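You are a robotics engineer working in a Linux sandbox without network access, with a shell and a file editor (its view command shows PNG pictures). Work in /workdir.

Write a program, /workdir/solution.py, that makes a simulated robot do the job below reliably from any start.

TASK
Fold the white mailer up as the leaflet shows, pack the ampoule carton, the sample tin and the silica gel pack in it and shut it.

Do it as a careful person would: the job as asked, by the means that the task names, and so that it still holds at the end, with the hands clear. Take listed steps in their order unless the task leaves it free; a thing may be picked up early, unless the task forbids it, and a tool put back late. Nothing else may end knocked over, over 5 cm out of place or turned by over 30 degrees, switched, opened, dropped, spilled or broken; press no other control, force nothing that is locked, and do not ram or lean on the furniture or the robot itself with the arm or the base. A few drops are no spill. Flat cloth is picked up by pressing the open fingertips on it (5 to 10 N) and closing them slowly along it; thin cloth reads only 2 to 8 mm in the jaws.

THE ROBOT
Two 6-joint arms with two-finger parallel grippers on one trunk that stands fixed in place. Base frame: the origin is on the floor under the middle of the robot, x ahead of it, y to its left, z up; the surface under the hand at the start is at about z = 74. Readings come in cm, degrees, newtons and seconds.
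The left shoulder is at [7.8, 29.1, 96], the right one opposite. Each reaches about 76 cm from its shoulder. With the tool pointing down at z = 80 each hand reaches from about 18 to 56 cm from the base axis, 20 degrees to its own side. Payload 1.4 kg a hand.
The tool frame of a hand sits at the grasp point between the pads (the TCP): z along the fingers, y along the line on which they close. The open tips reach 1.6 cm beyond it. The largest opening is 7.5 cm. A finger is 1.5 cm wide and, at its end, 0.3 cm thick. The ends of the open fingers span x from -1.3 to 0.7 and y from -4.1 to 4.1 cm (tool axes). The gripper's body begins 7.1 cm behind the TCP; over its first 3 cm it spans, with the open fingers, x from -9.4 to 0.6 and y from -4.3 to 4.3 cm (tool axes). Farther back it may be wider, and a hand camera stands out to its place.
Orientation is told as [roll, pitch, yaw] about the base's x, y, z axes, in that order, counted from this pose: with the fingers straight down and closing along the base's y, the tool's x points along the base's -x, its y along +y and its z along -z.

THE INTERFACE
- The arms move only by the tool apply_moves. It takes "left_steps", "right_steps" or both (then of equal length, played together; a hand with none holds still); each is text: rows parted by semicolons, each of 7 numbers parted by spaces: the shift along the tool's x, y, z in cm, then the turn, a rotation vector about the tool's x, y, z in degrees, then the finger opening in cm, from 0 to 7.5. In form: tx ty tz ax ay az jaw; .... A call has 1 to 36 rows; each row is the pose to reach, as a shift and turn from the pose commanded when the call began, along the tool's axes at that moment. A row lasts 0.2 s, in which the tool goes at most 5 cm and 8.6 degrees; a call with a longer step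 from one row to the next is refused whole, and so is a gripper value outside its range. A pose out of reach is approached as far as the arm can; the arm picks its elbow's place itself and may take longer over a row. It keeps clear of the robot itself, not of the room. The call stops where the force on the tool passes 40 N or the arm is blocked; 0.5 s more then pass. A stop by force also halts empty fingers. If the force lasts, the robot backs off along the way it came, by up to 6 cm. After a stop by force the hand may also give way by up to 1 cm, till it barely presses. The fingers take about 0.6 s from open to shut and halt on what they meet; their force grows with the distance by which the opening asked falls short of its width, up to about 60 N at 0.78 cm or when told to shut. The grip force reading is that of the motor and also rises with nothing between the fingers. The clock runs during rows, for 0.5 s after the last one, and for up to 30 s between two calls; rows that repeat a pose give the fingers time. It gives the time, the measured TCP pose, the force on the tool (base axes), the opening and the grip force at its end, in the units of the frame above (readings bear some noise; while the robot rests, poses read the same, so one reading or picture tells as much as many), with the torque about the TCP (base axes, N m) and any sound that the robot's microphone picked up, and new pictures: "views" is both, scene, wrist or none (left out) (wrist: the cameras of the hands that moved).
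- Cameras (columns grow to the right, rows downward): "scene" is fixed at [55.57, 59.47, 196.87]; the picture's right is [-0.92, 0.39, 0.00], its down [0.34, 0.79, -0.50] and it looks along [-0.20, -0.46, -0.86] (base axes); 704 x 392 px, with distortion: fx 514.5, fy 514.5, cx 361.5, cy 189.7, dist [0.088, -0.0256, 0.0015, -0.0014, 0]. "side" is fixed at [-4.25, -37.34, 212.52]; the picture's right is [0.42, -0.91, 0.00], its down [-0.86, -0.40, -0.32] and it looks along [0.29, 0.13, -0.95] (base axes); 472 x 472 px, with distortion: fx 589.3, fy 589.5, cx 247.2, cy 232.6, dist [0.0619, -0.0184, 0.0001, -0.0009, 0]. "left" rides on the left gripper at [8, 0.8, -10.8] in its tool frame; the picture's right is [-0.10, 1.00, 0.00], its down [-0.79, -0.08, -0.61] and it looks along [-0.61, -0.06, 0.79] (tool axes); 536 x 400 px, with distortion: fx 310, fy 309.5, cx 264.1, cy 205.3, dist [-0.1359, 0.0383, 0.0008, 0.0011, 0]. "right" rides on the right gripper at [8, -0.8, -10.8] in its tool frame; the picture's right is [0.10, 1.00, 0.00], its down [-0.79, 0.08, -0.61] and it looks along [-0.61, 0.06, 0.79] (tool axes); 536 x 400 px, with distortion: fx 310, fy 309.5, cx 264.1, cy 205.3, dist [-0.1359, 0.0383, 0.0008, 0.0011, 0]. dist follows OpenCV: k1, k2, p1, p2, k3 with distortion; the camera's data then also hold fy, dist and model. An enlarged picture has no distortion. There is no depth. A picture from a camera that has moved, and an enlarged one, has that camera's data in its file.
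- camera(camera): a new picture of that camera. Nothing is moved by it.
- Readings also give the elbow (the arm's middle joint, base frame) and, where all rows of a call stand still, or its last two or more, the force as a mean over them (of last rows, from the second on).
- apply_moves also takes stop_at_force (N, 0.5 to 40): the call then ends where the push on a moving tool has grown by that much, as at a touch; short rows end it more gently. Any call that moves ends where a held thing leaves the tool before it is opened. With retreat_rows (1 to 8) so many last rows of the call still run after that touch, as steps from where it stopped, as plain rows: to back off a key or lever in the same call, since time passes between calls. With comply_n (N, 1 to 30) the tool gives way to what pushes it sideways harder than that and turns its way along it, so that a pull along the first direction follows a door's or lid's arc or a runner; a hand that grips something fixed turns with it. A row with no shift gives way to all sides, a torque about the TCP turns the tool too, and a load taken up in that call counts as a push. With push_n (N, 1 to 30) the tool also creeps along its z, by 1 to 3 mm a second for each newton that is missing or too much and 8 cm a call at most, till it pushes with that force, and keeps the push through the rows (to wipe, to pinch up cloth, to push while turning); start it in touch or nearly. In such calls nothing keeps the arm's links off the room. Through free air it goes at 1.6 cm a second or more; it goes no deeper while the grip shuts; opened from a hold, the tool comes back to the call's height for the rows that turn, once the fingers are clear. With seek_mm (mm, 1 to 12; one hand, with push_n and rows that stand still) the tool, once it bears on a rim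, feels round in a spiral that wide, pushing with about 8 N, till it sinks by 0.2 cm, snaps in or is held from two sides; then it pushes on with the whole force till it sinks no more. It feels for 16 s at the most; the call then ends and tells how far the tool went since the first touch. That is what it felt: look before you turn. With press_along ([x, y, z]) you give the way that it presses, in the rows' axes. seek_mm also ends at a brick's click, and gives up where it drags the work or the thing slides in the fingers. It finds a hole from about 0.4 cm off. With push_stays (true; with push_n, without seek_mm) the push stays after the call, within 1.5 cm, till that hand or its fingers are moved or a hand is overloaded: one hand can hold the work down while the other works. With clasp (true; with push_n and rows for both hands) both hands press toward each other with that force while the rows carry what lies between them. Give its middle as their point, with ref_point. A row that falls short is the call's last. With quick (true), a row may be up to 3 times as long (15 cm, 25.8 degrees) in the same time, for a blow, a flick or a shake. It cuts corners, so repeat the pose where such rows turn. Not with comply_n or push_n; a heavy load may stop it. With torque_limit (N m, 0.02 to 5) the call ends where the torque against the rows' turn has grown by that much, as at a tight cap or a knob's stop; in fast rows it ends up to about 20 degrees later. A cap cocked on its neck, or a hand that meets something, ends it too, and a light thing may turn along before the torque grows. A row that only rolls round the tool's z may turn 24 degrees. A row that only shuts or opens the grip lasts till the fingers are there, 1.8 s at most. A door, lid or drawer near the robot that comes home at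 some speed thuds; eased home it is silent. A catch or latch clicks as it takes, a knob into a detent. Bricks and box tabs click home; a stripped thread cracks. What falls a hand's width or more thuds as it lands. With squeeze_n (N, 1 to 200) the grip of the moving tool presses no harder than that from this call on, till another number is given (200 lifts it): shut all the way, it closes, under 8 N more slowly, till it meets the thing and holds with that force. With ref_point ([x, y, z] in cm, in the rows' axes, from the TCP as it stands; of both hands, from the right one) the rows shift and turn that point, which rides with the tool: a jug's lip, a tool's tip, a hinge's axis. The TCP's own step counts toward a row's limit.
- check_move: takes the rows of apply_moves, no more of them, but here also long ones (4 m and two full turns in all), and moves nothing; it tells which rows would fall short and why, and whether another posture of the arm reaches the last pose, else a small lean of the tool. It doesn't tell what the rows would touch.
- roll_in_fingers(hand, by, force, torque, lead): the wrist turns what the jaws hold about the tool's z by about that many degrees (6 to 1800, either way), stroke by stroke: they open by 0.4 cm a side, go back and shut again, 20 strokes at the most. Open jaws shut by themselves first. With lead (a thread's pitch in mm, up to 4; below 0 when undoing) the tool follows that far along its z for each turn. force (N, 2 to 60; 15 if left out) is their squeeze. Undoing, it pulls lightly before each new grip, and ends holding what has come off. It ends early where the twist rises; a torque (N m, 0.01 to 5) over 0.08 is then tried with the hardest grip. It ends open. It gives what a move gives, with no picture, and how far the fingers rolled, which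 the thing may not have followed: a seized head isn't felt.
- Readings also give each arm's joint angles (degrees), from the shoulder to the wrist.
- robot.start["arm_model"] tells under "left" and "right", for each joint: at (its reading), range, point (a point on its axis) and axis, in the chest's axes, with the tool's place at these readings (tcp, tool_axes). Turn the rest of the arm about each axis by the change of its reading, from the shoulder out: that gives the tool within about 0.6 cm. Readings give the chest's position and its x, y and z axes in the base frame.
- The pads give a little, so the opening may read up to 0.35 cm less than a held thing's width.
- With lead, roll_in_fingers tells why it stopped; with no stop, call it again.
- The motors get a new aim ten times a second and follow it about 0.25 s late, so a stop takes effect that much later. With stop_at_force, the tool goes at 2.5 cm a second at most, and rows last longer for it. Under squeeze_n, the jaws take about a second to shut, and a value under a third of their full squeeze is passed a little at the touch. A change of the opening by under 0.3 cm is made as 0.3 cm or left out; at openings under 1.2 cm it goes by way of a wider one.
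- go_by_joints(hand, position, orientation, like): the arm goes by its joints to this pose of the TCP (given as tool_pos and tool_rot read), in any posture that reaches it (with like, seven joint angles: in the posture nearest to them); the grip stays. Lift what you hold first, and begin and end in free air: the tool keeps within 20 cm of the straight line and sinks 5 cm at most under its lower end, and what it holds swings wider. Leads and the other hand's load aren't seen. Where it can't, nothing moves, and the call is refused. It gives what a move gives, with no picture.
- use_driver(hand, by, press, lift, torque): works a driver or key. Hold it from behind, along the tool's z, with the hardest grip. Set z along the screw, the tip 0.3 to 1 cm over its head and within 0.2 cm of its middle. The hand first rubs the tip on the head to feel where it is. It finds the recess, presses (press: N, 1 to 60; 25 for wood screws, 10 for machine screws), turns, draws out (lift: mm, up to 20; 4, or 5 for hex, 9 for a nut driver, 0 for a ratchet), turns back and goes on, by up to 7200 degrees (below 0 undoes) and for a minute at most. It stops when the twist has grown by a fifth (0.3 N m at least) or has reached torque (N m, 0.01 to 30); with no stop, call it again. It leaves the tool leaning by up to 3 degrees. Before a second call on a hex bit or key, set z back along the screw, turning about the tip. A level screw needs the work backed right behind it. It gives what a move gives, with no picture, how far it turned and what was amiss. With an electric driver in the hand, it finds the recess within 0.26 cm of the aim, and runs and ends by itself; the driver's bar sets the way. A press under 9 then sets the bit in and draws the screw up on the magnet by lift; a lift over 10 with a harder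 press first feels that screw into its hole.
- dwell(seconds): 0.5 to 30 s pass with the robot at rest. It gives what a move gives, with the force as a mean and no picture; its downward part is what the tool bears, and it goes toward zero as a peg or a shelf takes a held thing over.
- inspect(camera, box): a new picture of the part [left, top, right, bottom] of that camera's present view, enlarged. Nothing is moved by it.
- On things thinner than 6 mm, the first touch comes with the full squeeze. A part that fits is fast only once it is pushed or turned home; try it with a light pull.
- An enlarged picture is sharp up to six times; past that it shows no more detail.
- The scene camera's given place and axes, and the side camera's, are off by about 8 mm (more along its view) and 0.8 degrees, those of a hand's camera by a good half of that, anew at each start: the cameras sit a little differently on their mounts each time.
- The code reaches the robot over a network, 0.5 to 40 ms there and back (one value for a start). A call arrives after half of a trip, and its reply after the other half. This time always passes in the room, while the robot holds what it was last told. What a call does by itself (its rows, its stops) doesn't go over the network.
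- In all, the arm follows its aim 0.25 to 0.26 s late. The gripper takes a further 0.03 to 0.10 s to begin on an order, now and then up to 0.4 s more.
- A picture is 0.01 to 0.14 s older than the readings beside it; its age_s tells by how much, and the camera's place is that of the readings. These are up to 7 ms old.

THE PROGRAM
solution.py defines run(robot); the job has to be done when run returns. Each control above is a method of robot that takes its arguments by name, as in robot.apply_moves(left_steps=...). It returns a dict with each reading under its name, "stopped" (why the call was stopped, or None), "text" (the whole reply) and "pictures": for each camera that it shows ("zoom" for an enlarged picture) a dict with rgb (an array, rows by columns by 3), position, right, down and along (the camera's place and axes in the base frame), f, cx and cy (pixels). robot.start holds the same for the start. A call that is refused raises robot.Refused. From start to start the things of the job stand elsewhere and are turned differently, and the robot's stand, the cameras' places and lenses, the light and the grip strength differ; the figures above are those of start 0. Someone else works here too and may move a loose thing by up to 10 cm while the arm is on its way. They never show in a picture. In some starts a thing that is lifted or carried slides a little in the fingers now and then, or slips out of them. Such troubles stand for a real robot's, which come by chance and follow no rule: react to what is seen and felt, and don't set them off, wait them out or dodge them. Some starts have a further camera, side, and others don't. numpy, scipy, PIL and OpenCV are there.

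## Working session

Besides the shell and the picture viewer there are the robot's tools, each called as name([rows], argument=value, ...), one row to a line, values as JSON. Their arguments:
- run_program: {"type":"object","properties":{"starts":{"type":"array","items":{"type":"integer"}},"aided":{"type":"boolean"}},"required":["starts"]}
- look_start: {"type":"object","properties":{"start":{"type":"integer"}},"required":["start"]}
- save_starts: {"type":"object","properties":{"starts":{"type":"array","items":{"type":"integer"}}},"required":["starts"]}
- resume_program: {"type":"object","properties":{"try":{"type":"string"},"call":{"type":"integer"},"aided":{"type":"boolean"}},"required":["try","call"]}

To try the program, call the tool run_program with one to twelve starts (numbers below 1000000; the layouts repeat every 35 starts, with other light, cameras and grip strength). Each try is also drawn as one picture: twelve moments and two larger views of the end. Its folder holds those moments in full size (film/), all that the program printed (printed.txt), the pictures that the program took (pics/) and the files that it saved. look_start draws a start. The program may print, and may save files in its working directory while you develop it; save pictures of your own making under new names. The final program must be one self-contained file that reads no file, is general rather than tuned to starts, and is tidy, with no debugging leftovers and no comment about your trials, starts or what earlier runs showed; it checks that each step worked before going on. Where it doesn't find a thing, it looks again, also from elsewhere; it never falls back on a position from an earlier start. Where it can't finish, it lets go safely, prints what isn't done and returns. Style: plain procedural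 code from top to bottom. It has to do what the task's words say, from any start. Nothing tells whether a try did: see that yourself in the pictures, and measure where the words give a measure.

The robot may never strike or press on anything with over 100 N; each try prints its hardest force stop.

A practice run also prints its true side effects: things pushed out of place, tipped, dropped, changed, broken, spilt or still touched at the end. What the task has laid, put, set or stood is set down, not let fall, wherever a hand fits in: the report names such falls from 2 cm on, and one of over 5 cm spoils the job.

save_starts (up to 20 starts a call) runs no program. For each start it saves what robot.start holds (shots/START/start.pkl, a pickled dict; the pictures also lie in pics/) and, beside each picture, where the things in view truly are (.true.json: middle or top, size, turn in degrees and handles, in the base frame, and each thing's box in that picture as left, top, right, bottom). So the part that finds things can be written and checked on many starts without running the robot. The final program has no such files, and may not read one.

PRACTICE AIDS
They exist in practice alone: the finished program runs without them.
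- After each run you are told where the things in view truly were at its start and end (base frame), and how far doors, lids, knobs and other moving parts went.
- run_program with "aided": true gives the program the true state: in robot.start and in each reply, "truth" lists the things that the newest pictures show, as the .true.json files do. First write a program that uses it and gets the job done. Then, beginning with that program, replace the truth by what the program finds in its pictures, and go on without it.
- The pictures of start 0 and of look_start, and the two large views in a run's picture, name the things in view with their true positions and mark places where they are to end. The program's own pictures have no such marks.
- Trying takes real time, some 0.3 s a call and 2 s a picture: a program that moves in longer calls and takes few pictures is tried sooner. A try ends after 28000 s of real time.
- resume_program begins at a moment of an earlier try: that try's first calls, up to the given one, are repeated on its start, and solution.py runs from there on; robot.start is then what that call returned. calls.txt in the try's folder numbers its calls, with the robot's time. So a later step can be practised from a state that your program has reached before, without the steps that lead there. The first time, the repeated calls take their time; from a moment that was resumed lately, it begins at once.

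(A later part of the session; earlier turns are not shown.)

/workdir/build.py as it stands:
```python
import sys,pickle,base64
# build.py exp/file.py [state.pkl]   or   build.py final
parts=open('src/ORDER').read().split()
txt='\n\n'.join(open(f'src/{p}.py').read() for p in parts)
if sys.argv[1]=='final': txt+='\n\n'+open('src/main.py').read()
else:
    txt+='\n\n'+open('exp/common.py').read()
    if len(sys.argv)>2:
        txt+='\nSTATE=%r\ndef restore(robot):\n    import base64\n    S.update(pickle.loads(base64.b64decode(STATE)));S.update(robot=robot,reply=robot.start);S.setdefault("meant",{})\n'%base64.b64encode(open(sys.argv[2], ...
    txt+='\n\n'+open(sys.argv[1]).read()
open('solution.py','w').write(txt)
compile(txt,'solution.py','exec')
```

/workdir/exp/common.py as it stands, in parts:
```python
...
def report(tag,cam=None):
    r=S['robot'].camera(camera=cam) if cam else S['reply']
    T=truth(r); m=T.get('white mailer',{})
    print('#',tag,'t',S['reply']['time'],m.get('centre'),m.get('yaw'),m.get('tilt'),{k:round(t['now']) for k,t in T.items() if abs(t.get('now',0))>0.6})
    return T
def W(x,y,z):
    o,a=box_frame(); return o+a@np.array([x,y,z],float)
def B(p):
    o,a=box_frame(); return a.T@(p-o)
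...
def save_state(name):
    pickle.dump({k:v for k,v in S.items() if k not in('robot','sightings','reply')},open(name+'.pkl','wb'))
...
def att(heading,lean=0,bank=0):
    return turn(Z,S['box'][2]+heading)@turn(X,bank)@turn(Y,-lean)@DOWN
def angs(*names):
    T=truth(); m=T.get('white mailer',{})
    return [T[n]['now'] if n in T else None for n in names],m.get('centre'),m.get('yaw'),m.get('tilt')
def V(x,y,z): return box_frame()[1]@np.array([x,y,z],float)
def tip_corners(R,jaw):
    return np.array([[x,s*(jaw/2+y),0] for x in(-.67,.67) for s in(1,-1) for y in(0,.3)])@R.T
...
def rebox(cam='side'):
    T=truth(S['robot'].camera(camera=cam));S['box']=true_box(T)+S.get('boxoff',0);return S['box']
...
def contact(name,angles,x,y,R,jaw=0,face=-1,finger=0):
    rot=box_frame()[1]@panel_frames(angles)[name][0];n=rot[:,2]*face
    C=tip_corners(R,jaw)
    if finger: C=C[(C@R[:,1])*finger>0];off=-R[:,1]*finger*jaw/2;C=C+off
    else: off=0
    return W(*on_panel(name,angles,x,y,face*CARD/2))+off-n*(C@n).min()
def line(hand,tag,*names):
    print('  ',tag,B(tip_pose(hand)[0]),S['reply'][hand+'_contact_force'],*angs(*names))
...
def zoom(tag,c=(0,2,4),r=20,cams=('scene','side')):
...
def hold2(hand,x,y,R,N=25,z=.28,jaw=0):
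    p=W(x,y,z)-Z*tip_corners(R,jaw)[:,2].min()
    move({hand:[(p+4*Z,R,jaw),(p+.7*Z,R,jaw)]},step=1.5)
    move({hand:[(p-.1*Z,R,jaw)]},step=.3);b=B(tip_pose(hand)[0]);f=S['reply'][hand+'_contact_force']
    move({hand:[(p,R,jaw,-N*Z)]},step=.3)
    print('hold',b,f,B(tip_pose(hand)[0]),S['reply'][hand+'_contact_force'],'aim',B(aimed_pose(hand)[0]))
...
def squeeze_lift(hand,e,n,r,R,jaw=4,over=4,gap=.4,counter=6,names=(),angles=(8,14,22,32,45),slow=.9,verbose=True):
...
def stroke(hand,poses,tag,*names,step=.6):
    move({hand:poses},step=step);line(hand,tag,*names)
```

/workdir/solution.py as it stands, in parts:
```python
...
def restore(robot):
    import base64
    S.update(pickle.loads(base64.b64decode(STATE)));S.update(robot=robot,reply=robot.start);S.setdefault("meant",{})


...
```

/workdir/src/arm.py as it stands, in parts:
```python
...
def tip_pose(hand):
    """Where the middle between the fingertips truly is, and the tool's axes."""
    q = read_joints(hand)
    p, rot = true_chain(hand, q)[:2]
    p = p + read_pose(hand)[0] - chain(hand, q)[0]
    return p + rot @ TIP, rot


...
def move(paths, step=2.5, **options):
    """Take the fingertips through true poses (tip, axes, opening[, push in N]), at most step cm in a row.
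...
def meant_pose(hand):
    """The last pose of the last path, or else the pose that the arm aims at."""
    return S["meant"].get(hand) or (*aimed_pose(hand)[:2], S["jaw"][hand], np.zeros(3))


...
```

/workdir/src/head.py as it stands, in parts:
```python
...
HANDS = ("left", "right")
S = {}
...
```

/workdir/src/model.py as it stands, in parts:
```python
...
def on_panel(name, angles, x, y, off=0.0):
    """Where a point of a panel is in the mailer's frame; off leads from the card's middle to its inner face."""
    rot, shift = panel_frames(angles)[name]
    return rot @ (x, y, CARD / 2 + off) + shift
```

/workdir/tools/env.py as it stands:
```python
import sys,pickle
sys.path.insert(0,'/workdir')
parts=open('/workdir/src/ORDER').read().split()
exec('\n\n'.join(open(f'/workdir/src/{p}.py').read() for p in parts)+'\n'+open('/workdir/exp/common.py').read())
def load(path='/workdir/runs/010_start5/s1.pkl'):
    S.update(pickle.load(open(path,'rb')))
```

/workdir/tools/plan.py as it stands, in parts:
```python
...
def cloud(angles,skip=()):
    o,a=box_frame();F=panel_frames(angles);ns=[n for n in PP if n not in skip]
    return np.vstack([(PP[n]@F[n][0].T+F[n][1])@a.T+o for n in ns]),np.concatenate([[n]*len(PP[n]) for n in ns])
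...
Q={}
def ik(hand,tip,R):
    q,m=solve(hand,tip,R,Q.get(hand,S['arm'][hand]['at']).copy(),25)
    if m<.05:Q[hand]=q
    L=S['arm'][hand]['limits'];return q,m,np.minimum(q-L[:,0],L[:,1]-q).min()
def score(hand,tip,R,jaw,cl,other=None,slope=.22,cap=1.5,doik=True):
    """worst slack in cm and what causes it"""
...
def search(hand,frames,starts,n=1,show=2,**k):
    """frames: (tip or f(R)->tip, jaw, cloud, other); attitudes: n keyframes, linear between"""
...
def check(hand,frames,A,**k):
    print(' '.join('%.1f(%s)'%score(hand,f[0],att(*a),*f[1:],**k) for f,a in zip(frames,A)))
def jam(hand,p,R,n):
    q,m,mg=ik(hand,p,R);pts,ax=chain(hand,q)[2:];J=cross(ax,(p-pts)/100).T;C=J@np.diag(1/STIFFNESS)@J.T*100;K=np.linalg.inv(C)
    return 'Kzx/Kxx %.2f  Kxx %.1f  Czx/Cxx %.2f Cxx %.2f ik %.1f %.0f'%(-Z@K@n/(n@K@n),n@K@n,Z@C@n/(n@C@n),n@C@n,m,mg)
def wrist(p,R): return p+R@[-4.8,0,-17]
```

resume_program(try="runs/024_start5", call=56, aided=true)

```text
start 5: the program ran to its end; ended at 126 s after 36 calls; force stops 1, the hardest at 43 N; side effects: sp box is still touched; picture: runs/035_start5/film.png
truly, at the start (base frame, cm): white mailer middle [35.9, -1.4, 74.1], turned -77.0 degrees; ampoule carton middle [27.2, 26.9, 74.8], turned 8.0 degrees; white mailer inside top [36.3, -1.3, 74.3], turned -77.0 degrees; sample tin middle [35.2, 38.1, 74.8], turned -43.0 degrees; silica gel pack middle [27.6, -31.3, 74.8], turned 17.0 degrees; white mailer left inner wall middle [31.5, 17.9, 74.1], turned to 0.0 degrees (shut 90.0, open 0.0); white mailer left wall top middle [32.3, 14.4, 74.1], turned to 0.0 degrees (shut 90.0, open 0.0); white mailer front wall middle [27.0, -3.4, 74.1], turned to 0.0 degrees (shut 90.0, open 0.0); white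 mailer left back ear middle [42.1, 12.0, 74.1], turned to 0.0 degrees (shut 90.0, open 0.0); white mailer right front ear middle [29.7, -14.7, 74.1], turned to -0.0 degrees (shut 90.0, open 0.0); white mailer left outer wall middle [33.1, 10.9, 74.1], turned to -0.0 degrees (shut 90.0, open 0.0); white mailer left front ear middle [24.5, 8.0, 74.1], turned to -0.0 degrees (shut 90.0, open 0.0); white mailer right outer wall middle [38.7, -13.6, 74.1], turned to -0.0 degrees (shut 90.0, open 0.0); white mailer left lid wing middle [51.3, 13.0, 74.1], turned to 0.0 degrees (shut 90.0, open 0.0); white mailer right wall top middle [39.5, -17.1, 74.1], turned to 0.0 degrees (shut 90.0, open 0.0); white mailer back wall middle [44.8, 0.7, 74.1], turned to -0.0 degrees (shut 90.0, open 0.0)
truly, at the end (base frame, cm): white mailer middle [38.9, -0.1, 74.1], turned -83.0 degrees; ampoule carton middle [27.2, 26.9, 74.8], turned 8.0 degrees; white mailer inside top [39.3, 0.0, 74.3], turned -83.0 degrees; sample tin middle [35.2, 38.1, 74.8], turned -43.0 degrees; silica gel pack middle [27.6, -31.3, 74.8], turned 17.0 degrees; white mailer back wall middle [48.0, 1.1, 74.1], turned to 0.0 degrees (shut 90.0, open 0.0); white mailer left outer wall middle [37.4, 12.5, 74.2], turned to 0.1 degrees (shut 90.0, open 0.0); white mailer right front ear middle [31.4, -12.5, 75.1], turned to 18.6 degrees (shut 90.0, open 0.0); white mailer left back ear middle [46.5, 12.6, 74.2], turned to 0.0 degrees (shut 90.0, open 0.0); white mailer front wall middle [29.9, -1.2, 74.3], turned to 2.4 degrees (shut 90.0, open 0.0); white mailer left wall top middle [37.0, 16.0, 74.2], turned to 0.0 degrees (shut 90.0, open 0.0); white mailer left front ear middle [28.6, 10.4, 74.3], turned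 to 0.0 degrees (shut 90.0, open 0.0); white mailer right outer wall middle [40.4, -12.6, 74.2], turned to 0.1 degrees (shut 90.0, open 0.0); white mailer right back ear middle [49.3, -10.5, 74.2], turned to 0.0 degrees (shut 90.0, open 0.0); white mailer lid middle [56.9, 2.1, 74.2], turned to -0.0 degrees (shut 90.0, open 0.0); white mailer left inner wall middle [36.6, 19.5, 74.2], turned to -0.0 degrees (shut 90.0, open 0.0)
truly, parts that move: white mailer left inner wall turns from 90 (shut) to 0 (open) degrees: 0 at the start, 0 to 0 on the way, -0 at the end; white mailer left wall top turns from 90 (shut) to 0 (open) degrees: 0 at the start, 0 to 0.1 on the way, 0 at the end; white mailer front wall turns from 90 (shut) to 0 (open) degrees: 0 at the start, 0 to 14.8 on the way, 2.4 at the end; white mailer left back ear turns from 90 (shut) to 0 (open) degrees: 0 at the start, 0 to 0 on the way, 0 at the end; white mailer right front ear turns from 90 (shut) to 0 (open) degrees: -0 at the start, -0 to 43 on the way, 18.6 at the end; white mailer left outer wall turns from 90 (shut) to 0 (open) degrees: -0 at the start, -0 to 0.1 on the way, 0.1 at the end; white mailer left front ear turns from 90 (shut) to 0 (open) degrees: -0 at the start, -0 to -0 on the way, 0 at the end; white mailer right outer wall turns from 90 (shut) to 0 (open) degrees: -0 at the start, -0 to 0.1 on the way, 0.1 at the end
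hold [-2.06  1.99  0.74] [-0.6, 0.6, 0.4] [-2.28  1.87  0.26] [-0.3, 0.0, 19.1] aim [-4.35  2.1  -1.63]
down -0.47 -0.12 [0.5, -0.8, 3.2]
# at edge t 94.8 [38.5, 0.0, 74.1] -86.0 0 {}
   0 0.31 -0.11 [0.4, -7.7, 7.6] [-0.2, 1.3, 18.4] ([0.0, -0.0], [38.5, 0.0, 74.1], -86.0, 0)
   slow 0.42 0.35 [0.6, -4.6, -1.1] [0.4, 2.0, 17.4] ([0.1, 4.0], [38.4, 0.0, 74.1], -87.0, 0)
   22 0.77 1.89 [1.0, -4.3, -0.5] [2.5, 1.7, 19.3] ([0.1, 20.4], [38.4, 0.1, 74.1], -87.0, 0)
   32 1.19 2.80 [1.2, -6.2, -0.6] [2.4, 0.9, 19.0] ([0.0, 30.4], [38.4, 0.1, 74.1], -87.0, 0)
   44 1.83 3.72 [-1.6, -3.4, 1.5] [2.0, 1.6, 18.4] ([0.0, 42.9], [38.4, 0.1, 74.1], -87.0, 0)
# free t 103.5 [38.4, 0.1, 74.1] -87.0 0 {'right front ear': 18}
calls so far 103.5
down -0.41 -0.06 [-4.1, -1.8, 10.1]
!! stopped in row 8 (right hand): the force on the tool passed its limit at 43 N (the readings are from after the stop); the commanded pose is now the measured one []
# at edge t 111.4 [38.3, 0.0, 74.1] -87.0 0 {'right front ear': 18}
   0 -0.31 -0.14 [-3.8, 1.3, 9.9] [-2.6, 1.3, 2.1] ([0.0, 17.5], [38.3, 0.0, 74.1], -87.0, 0)
   slow 1.59 0.41 [-1.9, -0.7, -1.3] [0.7, 0.5, 5.1] ([1.4, 22.1], [38.9, -0.1, 74.1], -83.0, 0)
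   14 1.71 1.04 [-3.1, -0.9, -2.7] [3.4, -0.3, 20.2] ([5.3, 28.6], [38.9, -0.1, 74.1], -83.0, 0)
   22 1.88 1.92 [-1.6, -1.4, -3.6] [2.6, -0.7, 20.3] ([10.4, 35.7], [38.9, -0.1, 74.1], -83.0, 0)
   32 2.08 2.81 [-2.8, -0.9, -3.8] [3.3, -0.3, 19.4] ([14.8, 41.8], [38.9, -0.1, 74.1], -83.0, 0)
   44 3.28 4.20 [-0.5, 0.7, -1.1] [2.9, -0.2, 19.1] ([2.4, 18.6], [38.9, -0.1, 74.1], -83.0, 0)
# free t 125.8 [38.9, -0.1, 74.1] -83.0 0 {'right front ear': 19, 'front wall': 2}
```

```bash
cd /workdir
cat > tmp/p2.py <<'E'
exec(open('/workdir/tools/plan.py').read())
for x0 in(38.5,41,43):
    S['box']=np.array([x0,0,-90.]);print('x0',x0)
    for a in((120,35,0),(130,35,10),(140,35,20),(110,35,0)):
        p=W(1,18,.3);print(' holdR',a,np.round(ik('right',p,att(*a))[1:],1),B(wrist(p,att(*a))))
    for a in((90,15,-12),(90,25,-12),(80,25,-12),(90,33,-12)):
        p=W(-12.4,18.5,0);print(' liftL',a,jam('left',p,att(*a),V(1,0,0)),B(wrist(p,att(*a))))
    for a in((90,0,-58),(90,15,-58),(100,10,-58),(90,30,-58)):
        p=W(-10.5,18.5,.5);print(' wedgeL',a,np.round(ik('left',p,att(*a))[1:],1),B(wrist(p,att(*a))),score('left',p,att(*a),0,cloud({},skip=('wing L',))))
S['box']=np.array([41,0,-90.])
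for th in(110,120,130,140):
    print(th);search('right',[(W(7.5,-4,.3),0,cloud({'back':th,'lid':6},skip=('base',)),None)],[(180,40,20),(150,35,20)],show=1)
E
python3 tmp/p2.py
```

```text
x0 38.5
 holdR (120, 35, 0) [ 0. 59.] [ 3.91 12.96 16.98]
 holdR (130, 35, 10) [ 0.  56.4] [ 6.96 15.4  16.73]
 holdR (140, 35, 20) [ 0. 47.] [ 9.12 18.63 15.97]
 holdR (110, 35, 0) [ 0.  58.7] [ 2.99 12.53 16.98]
 liftL (90, 15, -12) Kzx/Kxx 0.72  Kxx 3.7  Czx/Cxx 0.21 Cxx 0.32 ik 0.0 48 [-16.07  18.74  17.28]
 liftL (90, 25, -12) Kzx/Kxx 0.93  Kxx 3.9  Czx/Cxx 0.22 Cxx 0.32 ik 0.0 63 [-16.03  15.67  17.05]
 liftL (80, 25, -12) Kzx/Kxx 0.92  Kxx 4.1  Czx/Cxx 0.24 Cxx 0.32 ik 0.0 61 [-16.46  16.34  17.05]
 liftL (90, 33, -12) Kzx/Kxx 1.13  Kxx 4.3  Czx/Cxx 0.23 Cxx 0.33 ik 0.0 67 [-15.91  13.27  16.5 ]
 wedgeL (90, 0, -58) [ 1.  27.3] [-24.92  23.3    9.51] (np.float64(-0.1271407460404741), 'ik')
 wedgeL (90, 15, -58) [ 0. 35.] [-25.48  18.74   9.86] (np.float64(-0.2921515984095322), 'table')
 wedgeL (100, 10, -58) [ 0.  37.9] [-25.49  17.66   9.81] (np.float64(-0.1726040449245687), 'table')
 wedgeL (90, 30, -58) [ 0.  44.8] [-25.02  14.16   9.57] (np.float64(-1.2894799912716417), 'cam:wall L')
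x0 41
 holdR (120, 35, 0) [ 0.  53.7] [ 3.91 12.96 16.98]
 holdR (130, 35, 10) [ 0.  50.1] [ 6.96 15.4  16.73]
 holdR (140, 35, 20) [ 0.  17.2] [ 9.12 18.63 15.97]
 holdR (110, 35, 0) [ 0.  53.3] [ 2.99 12.53 16.98]
 liftL (90, 15, -12) Kzx/Kxx 0.66  Kxx 3.5  Czx/Cxx 0.20 Cxx 0.33 ik 0.0 35 [-16.07  18.74  17.28]
 liftL (90, 25, -12) Kzx/Kxx 0.85  Kxx 3.7  Czx/Cxx 0.21 Cxx 0.33 ik 0.0 57 [-16.03  15.67  17.05]
 liftL (80, 25, -12) Kzx/Kxx 0.85  Kxx 3.9  Czx/Cxx 0.23 Cxx 0.33 ik 0.0 56 [-16.46  16.34  17.05]
 liftL (90, 33, -12) Kzx/Kxx 1.05  Kxx 4.0  Czx/Cxx 0.22 Cxx 0.34 ik 0.0 63 [-15.91  13.27  16.5 ]
 wedgeL (90, 0, -58) [ 3.3 26. ] [-24.92  23.3    9.51] (np.float64(-7.103108027898646), 'ik')
 wedgeL (90, 15, -58) [ 0.  34.9] [-25.48  18.74   9.86] (np.float64(-0.2921515984095322), 'table')
 wedgeL (100, 10, -58) [ 0.  37.8] [-25.49  17.66   9.81] (np.float64(-0.1726040449245687), 'table')
 wedgeL (90, 30, -58) [ 0.  44.6] [-25.02  14.16   9.57] (np.float64(-1.2894799912716417), 'cam:wall L')
x0 43
 holdR (120, 35, 0) [ 0.  47.9] [ 3.91 12.96 16.98]
 holdR (130, 35, 10) [ 0.  37.6] [ 6.96 15.4  16.73]
 holdR (140, 35, 20) [ 1.9 26. ] [ 9.12 18.63 15.97]
 holdR (110, 35, 0) [ 0.  47.2] [ 2.99 12.53 16.98]
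 liftL (90, 15, -12) Kzx/Kxx 0.64  Kxx 3.5  Czx/Cxx 0.20 Cxx 0.34 ik 0.8 1 [-16.07  18.74  17.28]
 liftL (90, 25, -12) Kzx/Kxx 0.80  Kxx 3.6  Czx/Cxx 0.21 Cxx 0.34 ik 0.0 52 [-16.03  15.67  17.05]
 liftL (80, 25, -12) Kzx/Kxx 0.80  Kxx 3.7  Czx/Cxx 0.22 Cxx 0.34 ik 0.0 49 [-16.46  16.34  17.05]
 liftL (90, 33, -12) Kzx/Kxx 0.98  Kxx 3.8  Czx/Cxx 0.21 Cxx 0.34 ik 0.0 59 [-15.91  13.27  16.5 ]
 wedgeL (90, 0, -58) [4.8 7.9] [-24.92  23.3    9.51] (np.float64(-14.859093873823005), 'ik')
 wedgeL (90, 15, -58) [ 0.  34.8] [-25.48  18.74   9.86] (np.float64(-0.2921515984095322), 'table')
 wedgeL (100, 10, -58) [ 0.  37.7] [-25.49  17.66   9.81] (np.float64(-0.1726040449245687), 'table')
 wedgeL (90, 30, -58) [ 0.  44.4] [-25.02  14.16   9.57] (np.float64(-1.2894799912716417), 'cam:wall L')
110
-1.50 [[30.0, 16.0, 36.0]] 1.5(ik)
120
3.02 [[185.0, 37.0, 32.0]] -3.0(body:wing R)
130
2.80 [[168.0, 41.0, 47.0]] -2.8(body:back ear R)
140
3.00 [[150.0, 35.0, 27.0]] -3.0(g-1:wing R)
```

```bash
cd /workdir; cat > tmp/p2.py <<'E'
exec(open('/workdir/tools/plan.py').read())
S['box']=np.array([41,0,-90.])
for th in(110,120,130,140):
    Q.clear();print(th);search('right',[(W(7.5,-4,.5),0,cloud({'back':th,'lid':6},skip=('base','wall R','top R','inner R','front ear R','front')),None)],[(180,40,-20),(150,35,-20)],show=2)
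fr=[]
for th in(0,20,45,70,90,110,130,150,168):
    A={'back':th,'lid':5*(th>0),'wing L':25}
    x=np.interp(th,[0,60,100],[-10.5,-10,-7]);cl=cloud(A,skip=('wing L',) if th<60 else ())
    fr.append((W(*on_panel('lid' if x>-8.2 else 'wing L',A,x,18.5,-.7)),0,cl,None))
Q.clear();search('left',fr,[[(95,10,-56),(95,10,-50),(95,0,-45)]],n=3,show=1)
E
python3 tmp/p2.py
```

```text
110
-1.50 [[189.0, 24.0, -31.0]] 2.4(table)
-1.50 [[174.0, 30.0, -27.0]] 1.5(table)
120
-1.50 [[186.0, 17.0, -37.0]] 2.1(body:wing R)
-1.50 [[182.0, 24.0, -36.0]] 2.2(table)
130
-0.44 [[185.0, 24.0, -43.0]] 0.4(shelf)
-0.04 [[212.0, 25.0, -54.0]] 0.0(body:wing R)
140
3.03 [[180.0, 39.0, -20.0]] -3.0(body:wing R)
3.03 [[160.0, 44.0, -11.0]] -3.0(body:wing R)
0.14 [[96.0, 6.0, -53.0], [125.0, -43.0, -63.0], [110.0, 7.0, -26.0]] 0.7(table) 1.6(ik) 1.6(ik) 0.7(g-1:wing L) 1.2(ik) 0.7(f1:wing L) 1.4(g1:wing L) 1.9(f1:wing L) 2.6(shelf)
```

```bash
cd /workdir; cat > tmp/p2.py <<'E'
exec(open('/workdir/tools/plan.py').read())
for x0 in(38.5,42):
  S['box']=np.array([x0,0,-90.])
  fr=[];TH=(0,20,45,70,90,110,130,150,168)
  for th in TH:
    A={'back':th,'lid':5*(th>0),'wing L':25}
    x=np.interp(th,[0,60,100],[-10.5,-10,-7]);cl=cloud(A,skip=('wing L',) if th<60 else ())
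    fr.append((W(*on_panel('lid' if x>-8.2 else 'wing L',A,x,18.5,-.7)),0,cl,(W(7.5,-4,.5),att(183,24,-35),0) if th<130 else None))
  for K in([(95,10,-56),(75,-5,-50),(90,0,-35)],[(95,10,-56),(85,-15,-50),(90,-5,-35)]):
    Q.clear();check('left',fr,[[np.interp(t,[0,90,168],[k[i] for k in K]) for i in range(3)] for t in TH])
E
python3 tmp/p2.py
cat > exp/f3.py <<'E'
def lift_off(hand,d=(0,0,4),step=1.5):
    p,R,j,_=meant_pose(hand);move({hand:[(p+.3*Z,R,j),(p+V(*d),R,j)]},step=step)
def run(robot):
    restore(robot)
    S['boxoff']=np.array([.24,-.55,.19]);rebox()
    move({'left':[(W(-14,8,6),att(90,20,-12),3)]})
    move({'right':[(W(1,17,6),att(118,35,0),0)]})
    hold2('right',1,17.5,att(118,35,0),N=22)
    N=('back wall','lid','left lid wing')
    rebox()
    squeeze_lift('left',(-13.88,18.7),V(1,0,0),5.67,att(90,20,-14),jaw=3,names=N,over=3.2,gap=.35,counter=6,angles=(14,22,32,46))
    p,R,j,_=meant_pose('left');move({'left':[(p+V(-4,0,0),R,j),(p+V(-5,0,2),R,j)]},step=1);report('free','side')
    lift_off('right');move({'right':[(W(7.5,-4,5),att(183,24,-35),0)]})
    hold2('right',7.5,-4,att(183,24,-35),N=22);rebox()
    save_state('s2');print('time',S['reply']['time'])
    K=[(95,10,-56),(80,-10,-50),(90,0,-35)];A=lambda t:att(*[np.interp(t,[0,90,168],[k[i] for k in K]) for i in range(3)])
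    move({'left':[(W(-18,18.5,5),A(0),0)]});move({'left':[(W(-15.5,18.5,.8),A(0),0),(W(-11,18.5,.8),A(0),0)]},step=1);line('left','under',*N)
    def at(th):
        a={'back':th,'wing L':np.interp(th,[0,20,60],[5,10,20])};x=np.interp(th,[0,60,100],[-11,-10,-7])
        return (contact('lid' if x>-8.2 else 'wing L',a,x,18.5,A(th)),A(th),0)
    a0=6
    for a1 in(20,45,70,90,110,125):
        stroke('left',[at(t) for t in np.linspace(a0,a1,5)[1:]],a1,*N,step=1);a0=a1;print('      ',S['reply']['right_contact_force'])
    zoom('a')
    p,R,j,_=meant_pose('right');move({'right':[(p+.5*Z,R,j),(p+V(14,-4,2.5),R,j)]},step=1.5);report('holder away','side')
    for a1 in(140,155,168):
        stroke('left',[at(t) for t in np.linspace(a0,a1,5)[1:]],a1,*N,step=1);a0=a1
    zoom('b')
    stroke('left',[at(t) for t in np.linspace(a0,75,12)[1:]],'back',*N,step=2);report('free','side')
E
python3 build.py exp/f3.py runs/024_start5/s1.pkl
```

```text
0.1(table) 3.0(free) 2.9(ik) -0.6(g-1:wing L) -0.3(ik) 2.0(f-1:wing L) 1.9(f1:wing L) 2.3(f1:wing L) 2.1(f1:lid)
0.1(table) 3.0(free) 2.3(ik) -0.6(ik) -1.8(ik) 2.0(f-1:wing L) 1.9(f1:wing L) 2.5(f1:wing L) 2.0(f1:lid)
0.1(table) 2.4(ik) -5.1(ik) -10.2(ik) -21.3(ik) 2.0(f-1:wing L) 1.9(f1:wing L) 2.3(f1:wing L) 2.1(f1:lid)
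0.1(table) 1.6(ik) -7.3(ik) -8.5(ik) -11.7(ik) 1.0(ik) 1.9(f1:wing L) 2.5(f1:wing L) 2.0(f1:lid)
```

resume_program(try="runs/024_start5", call=56, aided=true)

```text
start 5: the program ran to its end; ended at 140 s after 46 calls; force stops 0; side effects: none; picture: runs/036_start5/film.png
truly, at the start (base frame, cm): white mailer middle [35.9, -1.4, 74.1], turned -77.0 degrees; ampoule carton middle [27.2, 26.9, 74.8], turned 8.0 degrees; white mailer inside top [36.3, -1.3, 74.3], turned -77.0 degrees; sample tin middle [35.2, 38.1, 74.8], turned -43.0 degrees; silica gel pack middle [27.6, -31.3, 74.8], turned 17.0 degrees; white mailer left inner wall middle [31.5, 17.9, 74.1], turned to 0.0 degrees (shut 90.0, open 0.0); white mailer left wall top middle [32.3, 14.4, 74.1], turned to 0.0 degrees (shut 90.0, open 0.0); white mailer front wall middle [27.0, -3.4, 74.1], turned to 0.0 degrees (shut 90.0, open 0.0); white mailer left back ear middle [42.1, 12.0, 74.1], turned to 0.0 degrees (shut 90.0, open 0.0); white mailer right front ear middle [29.7, -14.7, 74.1], turned to -0.0 degrees (shut 90.0, open 0.0); white mailer left outer wall middle [33.1, 10.9, 74.1], turned to -0.0 degrees (shut 90.0, open 0.0); white mailer left front ear middle [24.5, 8.0, 74.1], turned to -0.0 degrees (shut 90.0, open 0.0); white mailer right outer wall middle [38.7, -13.6, 74.1], turned to -0.0 degrees (shut 90.0, open 0.0); white mailer left lid wing middle [51.3, 13.0, 74.1], turned to 0.0 degrees (shut 90.0, open 0.0); white mailer right wall top middle [39.5, -17.1, 74.1], turned to 0.0 degrees (shut 90.0, open 0.0); white mailer back wall middle [44.8, 0.7, 74.1], turned to -0.0 degrees (shut 90.0, open 0.0)
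truly, at the end (base frame, cm): white mailer middle [39.1, -0.5, 74.2], turned -91.0 degrees; ampoule carton middle [27.2, 26.9, 74.8], turned 8.0 degrees; white mailer inside top [39.5, -0.5, 74.3], turned -91.0 degrees; sample tin middle [35.2, 38.1, 74.8], turned -43.0 degrees; silica gel pack middle [27.6, -31.3, 74.8], turned 17.0 degrees; white mailer right inner wall middle [38.9, -20.2, 74.2], turned to 0.0 degrees (shut 90.0, open 0.0); white mailer right wall top middle [38.9, -16.6, 74.2], turned to 0.0 degrees (shut 90.0, open 0.0); white mailer right front ear middle [29.9, -12.0, 74.2], turned to 1.3 degrees (shut 90.0, open 0.0); white mailer right outer wall middle [38.9, -13.1, 74.2], turned to 0.5 degrees (shut 90.0, open 0.0); white mailer left back ear middle [48.2, 11.1, 74.2], turned to 0.0 degrees (shut 90.0, open 0.0); white mailer left outer wall middle [39.2, 12.1, 74.2], turned to 0.1 degrees (shut 90.0, open 0.0); white mailer left lid wing middle [57.4, 9.9, 74.8], turned to 14.7 degrees (shut 90.0, open 0.0); white mailer left wall top middle [39.2, 15.7, 74.2], turned to 0.0 degrees (shut 90.0, open 0.0); white mailer left inner wall middle [39.3, 19.3, 74.2], turned to 0.0 degrees (shut 90.0, open 0.0); white mailer back wall middle [48.2, -0.5, 74.2], turned to -0.0 degrees (shut 90.0, open 0.0); white mailer right back ear middle [48.0, -12.2, 74.2], turned to 1.2 degrees (shut 90.0, open 0.0)
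truly, parts that move: white mailer left inner wall turns from 90 (shut) to 0 (open) degrees: 0 at the start, 0 to 0 on the way, 0 at the end; white mailer left wall top turns from 90 (shut) to 0 (open) degrees: 0 at the start, 0 to 0.1 on the way, 0 at the end; white mailer front wall turns from 90 (shut) to 0 (open) degrees: 0 at the start, 0 to 0.1 on the way, 0.1 at the end; white mailer left back ear turns from 90 (shut) to 0 (open) degrees: 0 at the start, 0 to 0.1 on the way, 0 at the end; white mailer right front ear turns from 90 (shut) to 0 (open) degrees: -0 at the start, -0 to 1.6 on the way, 1.3 at the end; white mailer left outer wall turns from 90 (shut) to 0 (open) degrees: -0 at the start, -0.2 to 0.1 on the way, 0.1 at the end; white mailer left front ear turns from 90 (shut) to 0 (open) degrees: -0 at the start, -0 to -0 on the way, 0 at the end; white mailer right outer wall turns from 90 (shut) to 0 (open) degrees: -0 at the start, -0 to 1.7 on the way, 0.5 at the end
hold [ 1.1  17.44  0.73] [-3.6, -0.3, 1.1] [ 1.31 17.06  0.06] [-5.0, -3.8, 26.7] aim [ 2.88 13.97 -3.06]
down -0.37 0.01 [-1.1, 1.0, 4.0]
# at edge t 94.5 [38.5, 0.0, 74.2] -86.0 0 {}
   0 0.73 -0.15 [-4.4, 9.4, 5.8] [-5.8, -7.9, 26.5] ([-0.0, 0.0, -0.0], [38.5, 0.0, 74.2], -86.0, 0)
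   slow 0.74 0.17 [-0.4, 7.8, -0.9] [-4.2, -6.6, 26.8] ([-0.0, 0.0, 1.6], [38.5, 0.0, 74.2], -86.0, 0)
   14 0.78 0.81 [2.3, 6.0, -1.4] [-5.1, -7.1, 25.8] ([-0.0, 0.0, 8.0], [38.5, 0.0, 74.2], -86.0, 0)
   22 0.92 1.49 [-0.3, 6.5, -1.5] [-4.8, -5.4, 25.2] ([-0.0, 0.0, 15.2], [38.5, 0.0, 74.2], -86.0, 0)
   32 1.30 2.62 [-0.3, 5.6, -1.0] [-5.1, -5.5, 26.0] ([-0.0, 0.0, 27.4], [38.5, 0.0, 74.2], -86.0, 0)
   46 1.93 3.64 [-1.0, 5.5, 0.8] [-4.3, -4.1, 24.8] ([-0.0, 0.0, 39.8], [38.5, 0.0, 74.2], -86.0, 0)
# free t 103.6 [38.5, 0.0, 74.2] -86.0 0 {'left lid wing': 14}
hold [ 7.59 -4.1   0.52] [0.4, 0.1, 1.2] [ 7.96 -4.46  0.13] [0.4, 0.7, 13.2] aim [ 9.74 -7.92 -2.52]
time 112.6
   under [-11.3   18.57   0.81] [-1.9, 1.7, 0.7] [0.0, 0.0, 21.8] [38.8, -0.2, 74.1] -89.0 0
   20 [-11.06  17.98   3.8 ] [-3.6, -0.6, -0.7] [5.7, 1.8, 29.5] [38.9, -0.3, 74.4] -89.0 2
       [-1.6, -1.2, 15.3]
   45 [-10.45  14.85   8.63] [-1.9, -0.5, -0.6] [-0.0, 0.0, 14.7] [39.1, -0.4, 74.1] -91.0 0
       [-0.2, -0.3, 13.3]
   70 [-9.44 10.71 12.06] [1.7, -0.2, 0.1] [-0.0, None, 14.7] [39.1, -0.4, 74.1] -91.0 0
       [-0.9, 0.6, 13.8]
   90 [-7.69  6.75 12.75] [-2.0, -0.2, 0.1] [-0.0, None, 14.7] [39.1, -0.4, 74.1] -91.0 0
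       [-0.5, -0.9, 13.6]
   110 [-7.11  2.25 12.16] [3.2, 0.4, -1.2] [-0.0, None, None] [39.1, -0.4, 74.1] -91.0 0
       [-0.6, -0.7, 14.3]
   125 [-6.97 -0.8  10.93] [2.2, 0.0, -0.9] [-0.0, None, None] [39.1, -0.4, 74.1] -91.0 0
       [-0.4, -1.1, 13.1]
# holder away t 132.9 [39.1, -0.5, 74.2] -91.0 0 {'right front ear': 1, 'right back ear': 1}
   140 [-6.96 -3.38  8.76] [2.3, -0.7, -0.2] [-0.0, None, None] [39.1, -0.5, 74.2] -91.0 0
   155 [-7.04 -5.5   6.01] [1.5, -0.8, -1.4] [-0.0, None, None] [39.1, -0.5, 74.2] -91.0 0
   168 [-7.06 -6.43  3.27] [0.9, 0.1, 0.6] [-0.0, None, None] [39.1, -0.5, 74.2] -91.0 0
   back [-9.32  9.57 12.22] [-3.9, -0.4, -0.1] [-0.0, 0.0, 14.7] [39.1, -0.5, 74.2] -91.0 0
# free t 140.3 [39.1, -0.5, 74.2] -91.0 0 {'right front ear': 1, 'left lid wing': 15, 'right back ear': 1}
```

```bash
cd /workdir; cat >> exp/common.py <<'E'
def lift_off(hand,d=(0,0,4),step=1.5):
    p,R,j,_=meant_pose(hand);move({hand:[(p+.3*Z,R,j),(p+V(*d),R,j)]},step=step)
def hold3(hand,x,y,R,N=22,z=.28,jaw=0):
    p=W(x,y,z)
    move({hand:[(p+4*Z,R,jaw),(p+1*Z,R,jaw)]},step=1.5)
    move({hand:[(p,R,jaw),(p,R,jaw,-6*Z)]},step=.3);b=B(tip_pose(hand)[0]);f=S['reply'][hand+'_contact_force']
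    push=-6*Z
    for want in(14,N):
        miss=want*Z-S['reply'][hand+'_contact_force'];miss[:2]*=.6;push=push-miss
        move({hand:[(p,R,jaw,push)]},step=.3)
    print('hold',b,f,B(tip_pose(hand)[0]),S['reply'][hand+'_contact_force'],'push',push)
def flap_lift(hand,e,n,r,R,jaw=3,over=3,gap=.35,counter=5,names=(),upto=90,R1=None):
    other=HANDS[hand=='left'];hp,hR,hj,hF=meant_pose(other)
    C=tip_corners(R,jaw);low=C[C[:,2]<C[:,2].min()+.3];off=-Z*C[:,2].min()-n*(low@n).max()
    p=W(*e,0)+off
    move({hand:[(p-gap*n+3*Z,R,jaw),(p-gap*n+.8*Z,R,jaw)]})
    move({hand:[(p-gap*n-.25*Z,R,jaw)]},step=.3)
    d=tip_pose(hand)[0]-p;z0=d[2];print('down %.2f %.2f'%(n@d,z0),S['reply'][hand+'_contact_force']);p=p+z0*Z
    def show(tag):
        d=tip_pose(hand)[0]-p;print('  ',tag,'%.2f %.2f'%(n@d,d[2]),S['reply'][hand+'_contact_force'],S['reply'][other+'_contact_force'],angs(*names))
    move({hand:[(p-gap*n-.05*Z,R,jaw),(p+over*n+.02*over*Z,R,jaw)],other:[(hp,hR,hj,hF),(hp,hR,hj,hF-counter*n)]},step=.4);report('at edge','side');show(0)
    move({hand:[(p+over*n+(.02*over+.9)*Z,R,jaw)]},step=.12)
    def at(a):
        rr=r-np.interp(a,[45,80],[0,1]);o=np.interp(a,[0,40,70],[over,.75*over,1]);a=np.radians(a)
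        return (p+(r-rr*np.cos(a)+o)*n+(rr*np.sin(a)+.25*np.cos(a))*Z,R,jaw)
    a0=10
    for a1 in(45,upto):
        aa=np.linspace(a0,a1,6)[1:];a0=a1
        move({hand:[at(a) for a in aa],other:[(hp,hR,hj,hF-counter*n*np.interp(a,[25,70],[1,0])) for a in aa]},step=.5);show(a1)
    return p
E
cat > exp/f3.py <<'E'
def run(robot):
    restore(robot)
    S['boxoff']=np.array([.24,-.55,.19]);rebox()
    move({'left':[(W(-14,8,6),att(90,20,-12),3)]})
    move({'right':[(W(1,17,6),att(118,35,0),0)]})
    hold3('right',1,17.5,att(118,35,0),N=22)
    N=('back wall','lid','left lid wing')
    rebox()
    flap_lift('left',(-13.88,18.7),V(1,0,0),5.67,att(90,20,-14),jaw=3,names=N,over=3.2,counter=6)
    p,R,j,_=meant_pose('left');move({'left':[(p+V(-5,0,0),R,j),(p+V(-7,0,2),R,j)]},step=1);report('free','side')
    lift_off('right');move({'right':[(W(1,-1.5,5),att(183,24,-35),0)]})
    hold3('right',1,-1.5,att(183,24,-35),N=22);rebox()
    save_state('s2');print('time',S['reply']['time'])
    K=[(95,12,-56),(80,0,-50),(90,0,-35)];A=lambda t:att(*[np.interp(t,[0,90,168],[k[i] for k in K]) for i in range(3)])
    move({'left':[(W(-17,18.5,5),A(0),0)]});move({'left':[(W(-13.5,18.5,.7),A(0),0),(W(-9.5,18.5,.7),A(0),0)]},step=1);line('left','under',*N)
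    def at(th):
        return (contact('lid',{'back':th},-6.8,18.5,A(th)),A(th),0)
    stroke('left',[(W(-6.8,18.5,.8),A(0),0)],'in',*N,step=.4)
    a0=6
    for a1 in(20,45,70,90,110,125):
        stroke('left',[at(t) for t in np.linspace(a0,a1,5)[1:]],a1,*N,step=1);a0=a1;print('      ',S['reply']['right_contact_force'])
    zoom('a')
    p,R,j,_=meant_pose('right');move({'right':[(p+.5*Z,R,j),(p+V(20,-4,2.5),R,j)]},step=1.5);report('holder away','side')
    for a1 in(140,155,168):
        stroke('left',[at(t) for t in np.linspace(a0,a1,5)[1:]],a1,*N,step=1);a0=a1
    zoom('b')
    stroke('left',[at(t) for t in np.linspace(a0,75,12)[1:]],'back',*N,step=2);report('free','side')
E
python3 build.py exp/f3.py runs/024_start5/s1.pkl
```

```text
(no output)
```

resume_program(try="runs/024_start5", call=56, aided=true)

```text
start 5: the program ran to its end; ended at 144 s after 46 calls; force stops 0; side effects: none; picture: runs/037_start5/film.png
truly, at the start (base frame, cm): white mailer middle [35.9, -1.4, 74.1], turned -77.0 degrees; ampoule carton middle [27.2, 26.9, 74.8], turned 8.0 degrees; white mailer inside top [36.3, -1.3, 74.3], turned -77.0 degrees; sample tin middle [35.2, 38.1, 74.8], turned -43.0 degrees; silica gel pack middle [27.6, -31.3, 74.8], turned 17.0 degrees; white mailer left inner wall middle [31.5, 17.9, 74.1], turned to 0.0 degrees (shut 90.0, open 0.0); white mailer left wall top middle [32.3, 14.4, 74.1], turned to 0.0 degrees (shut 90.0, open 0.0); white mailer front wall middle [27.0, -3.4, 74.1], turned to 0.0 degrees (shut 90.0, open 0.0); white mailer left back ear middle [42.1, 12.0, 74.1], turned to 0.0 degrees (shut 90.0, open 0.0); white mailer right front ear middle [29.7, -14.7, 74.1], turned to -0.0 degrees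 (shut 90.0, open 0.0); white mailer left outer wall middle [33.1, 10.9, 74.1], turned to -0.0 degrees (shut 90.0, open 0.0); white mailer left front ear middle [24.5, 8.0, 74.1], turned to -0.0 degrees (shut 90.0, open 0.0); white mailer right outer wall middle [38.7, -13.6, 74.1], turned to -0.0 degrees (shut 90.0, open 0.0); white mailer left lid wing middle [51.3, 13.0, 74.1], turned to 0.0 degrees (shut 90.0, open 0.0); white mailer right wall top middle [39.5, -17.1, 74.1], turned to 0.0 degrees (shut 90.0, open 0.0); white mailer back wall middle [44.8, 0.7, 74.1], turned to -0.0 degrees (shut 90.0, open 0.0)
truly, at the end (base frame, cm): white mailer middle [28.5, -12.0, 74.7], turned -47.0 degrees; ampoule carton middle [27.2, 26.9, 74.8], turned 8.0 degrees; white mailer inside top [28.8, -11.7, 74.8], turned -47.0 degrees; sample tin middle [35.2, 38.1, 74.8], turned -43.0 degrees; silica gel pack middle [27.6, -31.3, 74.8], turned 17.0 degrees; white mailer right outer wall middle [37.1, -21.2, 74.7], turned to -0.0 degrees (shut 90.0, open 0.0); white mailer right front ear middle [29.9, -26.6, 75.6], turned to 1.5 degrees (shut 90.0, open 0.0); white mailer right wall top middle [39.5, -23.9, 74.7], turned to -0.2 degrees (shut 90.0, open 0.0); white mailer tuck flap middle [43.8, 2.1, 88.8], turned to -0.7 degrees (shut 90.0, open 0.0); white mailer right inner wall middle [41.9, -26.4, 74.7], turned to -0.1 degrees (shut 90.0, open 0.0); white mailer right back ear middle [42.4, -15.0, 76.3], turned to 0.1 degrees (shut 90.0, open 0.0); white mailer front wall middle [21.9, -18.2, 75.6], turned to 0.2 degrees (shut 90.0, open 0.0); white mailer lid middle [39.3, -2.0, 82.7], turned to 0.6 degrees (shut 90.0, open 0.0); white mailer back wall middle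 [34.6, -6.4, 76.4], turned to 49.4 degrees (shut 90.0, open 0.0); white mailer left lid wing middle [31.7, 4.7, 83.8], turned to 37.3 degrees (shut 90.0, open 0.0); white mailer right lid wing middle [46.5, -9.8, 82.8], turned to 0.1 degrees (shut 90.0, open 0.0)
truly, parts that move: white mailer left inner wall turns from 90 (shut) to 0 (open) degrees: 0 at the start, 0 to 0 on the way, -0 at the end; white mailer left wall top turns from 90 (shut) to 0 (open) degrees: 0 at the start, 0 to 0.1 on the way, 0.1 at the end; white mailer front wall turns from 90 (shut) to 0 (open) degrees: 0 at the start, 0 to 0.2 on the way, 0.2 at the end; white mailer left back ear turns from 90 (shut) to 0 (open) degrees: 0 at the start, 0 to 0.2 on the way, 0.2 at the end; white mailer right front ear turns from 90 (shut) to 0 (open) degrees: -0 at the start, -0 to 1.5 on the way, 1.5 at the end; white mailer left outer wall turns from 90 (shut) to 0 (open) degrees: -0 at the start, -0 to -0 on the way, 0 at the end; white mailer left front ear turns from 90 (shut) to 0 (open) degrees: -0 at the start, -0 to 0.5 on the way, 0.5 at the end; white mailer right outer wall turns from 90 (shut) to 0 (open) degrees: -0 at the start, -0 to 0.1 on the way, -0 at the end
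hold [ 0.93 17.45  0.53] [-2.7, -1.8, 10.7] [ 1.22 17.27  0.19] [-4.0, -2.1, 22.2] push [ -2.64  -2.22 -15.3 ]
down -0.39 0.01 [-1.0, 1.0, 5.6]
# at edge t 95.3 [38.6, 0.0, 74.2] -86.0 0 {}
   0 0.66 -0.16 [0.7, 8.1, 3.9] [-3.7, -5.4, 22.3] ([-0.0, 0.0, -0.0], [38.6, 0.0, 74.2], -86.0, 0)
   45 1.85 3.63 [-1.3, 5.3, 0.3] [-3.9, -5.0, 23.2] ([-0.0, 0.0, 40.6], [38.6, 0.0, 74.2], -86.0, 0)
   90 6.48 5.43 [-2.6, 0.1, 8.2] [-4.0, -2.0, 22.1] ([-0.1, 0.1, 98.0], [38.6, 0.0, 74.2], -86.0, 0)
# free t 104.6 [38.6, 0.0, 74.2] -86.0 0 {'left lid wing': 49}
hold [ 1.1  -1.31  0.4 ] [-3.3, -3.5, 10.4] [ 1.47 -1.63 -0.02] [-2.2, -0.6, 18.0] push [ -3.3  -3.  -18. ]
time 114.1
   under [-9.47 18.43  0.85] [-1.3, -0.2, 0.6] [0.0, -0.0, 49.4] [38.8, 0.2, 74.1] -86.0 0
   in [-7.36 18.8   0.45] [-1.2, 3.7, 1.9] [2.4, 0.5, 53.5] [38.9, 0.0, 74.1] -89.0 0
   20 [-7.37 18.32  2.97] [0.2, 0.7, -2.6] [12.4, 4.7, 56.0] [38.9, -0.1, 74.1] -89.0 0
       [-1.7, -1.0, 17.4]
   45 [-7.44 15.94  7.58] [-0.1, 1.4, -2.9] [37.6, 6.3, 53.0] [38.9, -0.1, 74.1] -89.0 0
       [-1.6, -1.2, 18.2]
   70 [-7.36 11.77 10.88] [5.0, 1.1, -1.7] [64.7, 6.3, 51.0] [38.9, -0.1, 74.1] -89.0 0
       [-3.3, -1.7, 20.3]
   90 [-7.39  7.22 12.04] [3.8, 3.9, -1.1] [87.5, 6.3, 50.1] [38.9, -0.1, 74.1] -89.0 0
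       [-4.2, -1.5, 21.6]
   110 [-7.61  2.6  11.65] [4.3, 6.1, 0.5] [109.5, 6.3, 50.1] [38.9, -0.1, 74.1] -89.0 0
       [-3.3, -2.4, 20.4]
   125 [-7.65  1.09 10.3 ] [6.6, 8.1, 2.3] [122.5, -3.6, 50.1] [38.9, -0.1, 74.1] -89.0 0
       [-3.3, -2.0, 21.5]
# holder away t 136.6 [32.0, -5.3, 74.2] -60.0 0 {'left lid wing': 50, 'lid': 1, 'tuck flap': -1, 'back wall': 66}
   140 [-6.83 -3.36  8.8 ] [2.4, 0.3, -1.1] [61.6, 1.1, 49.6] [31.2, -6.2, 74.1] -56.0 0
   155 [-6.74 -5.18  6.29] [0.8, 1.8, 2.5] [51.9, 1.4, 44.4] [30.3, -7.9, 74.2] -53.0 0
   168 [-6.74 -6.36  3.34] [0.5, 1.1, 0.7] [49.0, 1.0, 29.0] [28.6, -11.9, 75.2] -47.0 10
   back [-6.96  9.95 12.24] [-1.3, 0.2, 1.3] [49.4, 0.6, 37.3] [28.5, -12.0, 74.7] -47.0 5
# free t 143.7 [28.5, -12.0, 74.7] -47.0 5 {'right front ear': 2, 'tuck flap': -1, 'back wall': 49, 'left lid wing': 37}
```

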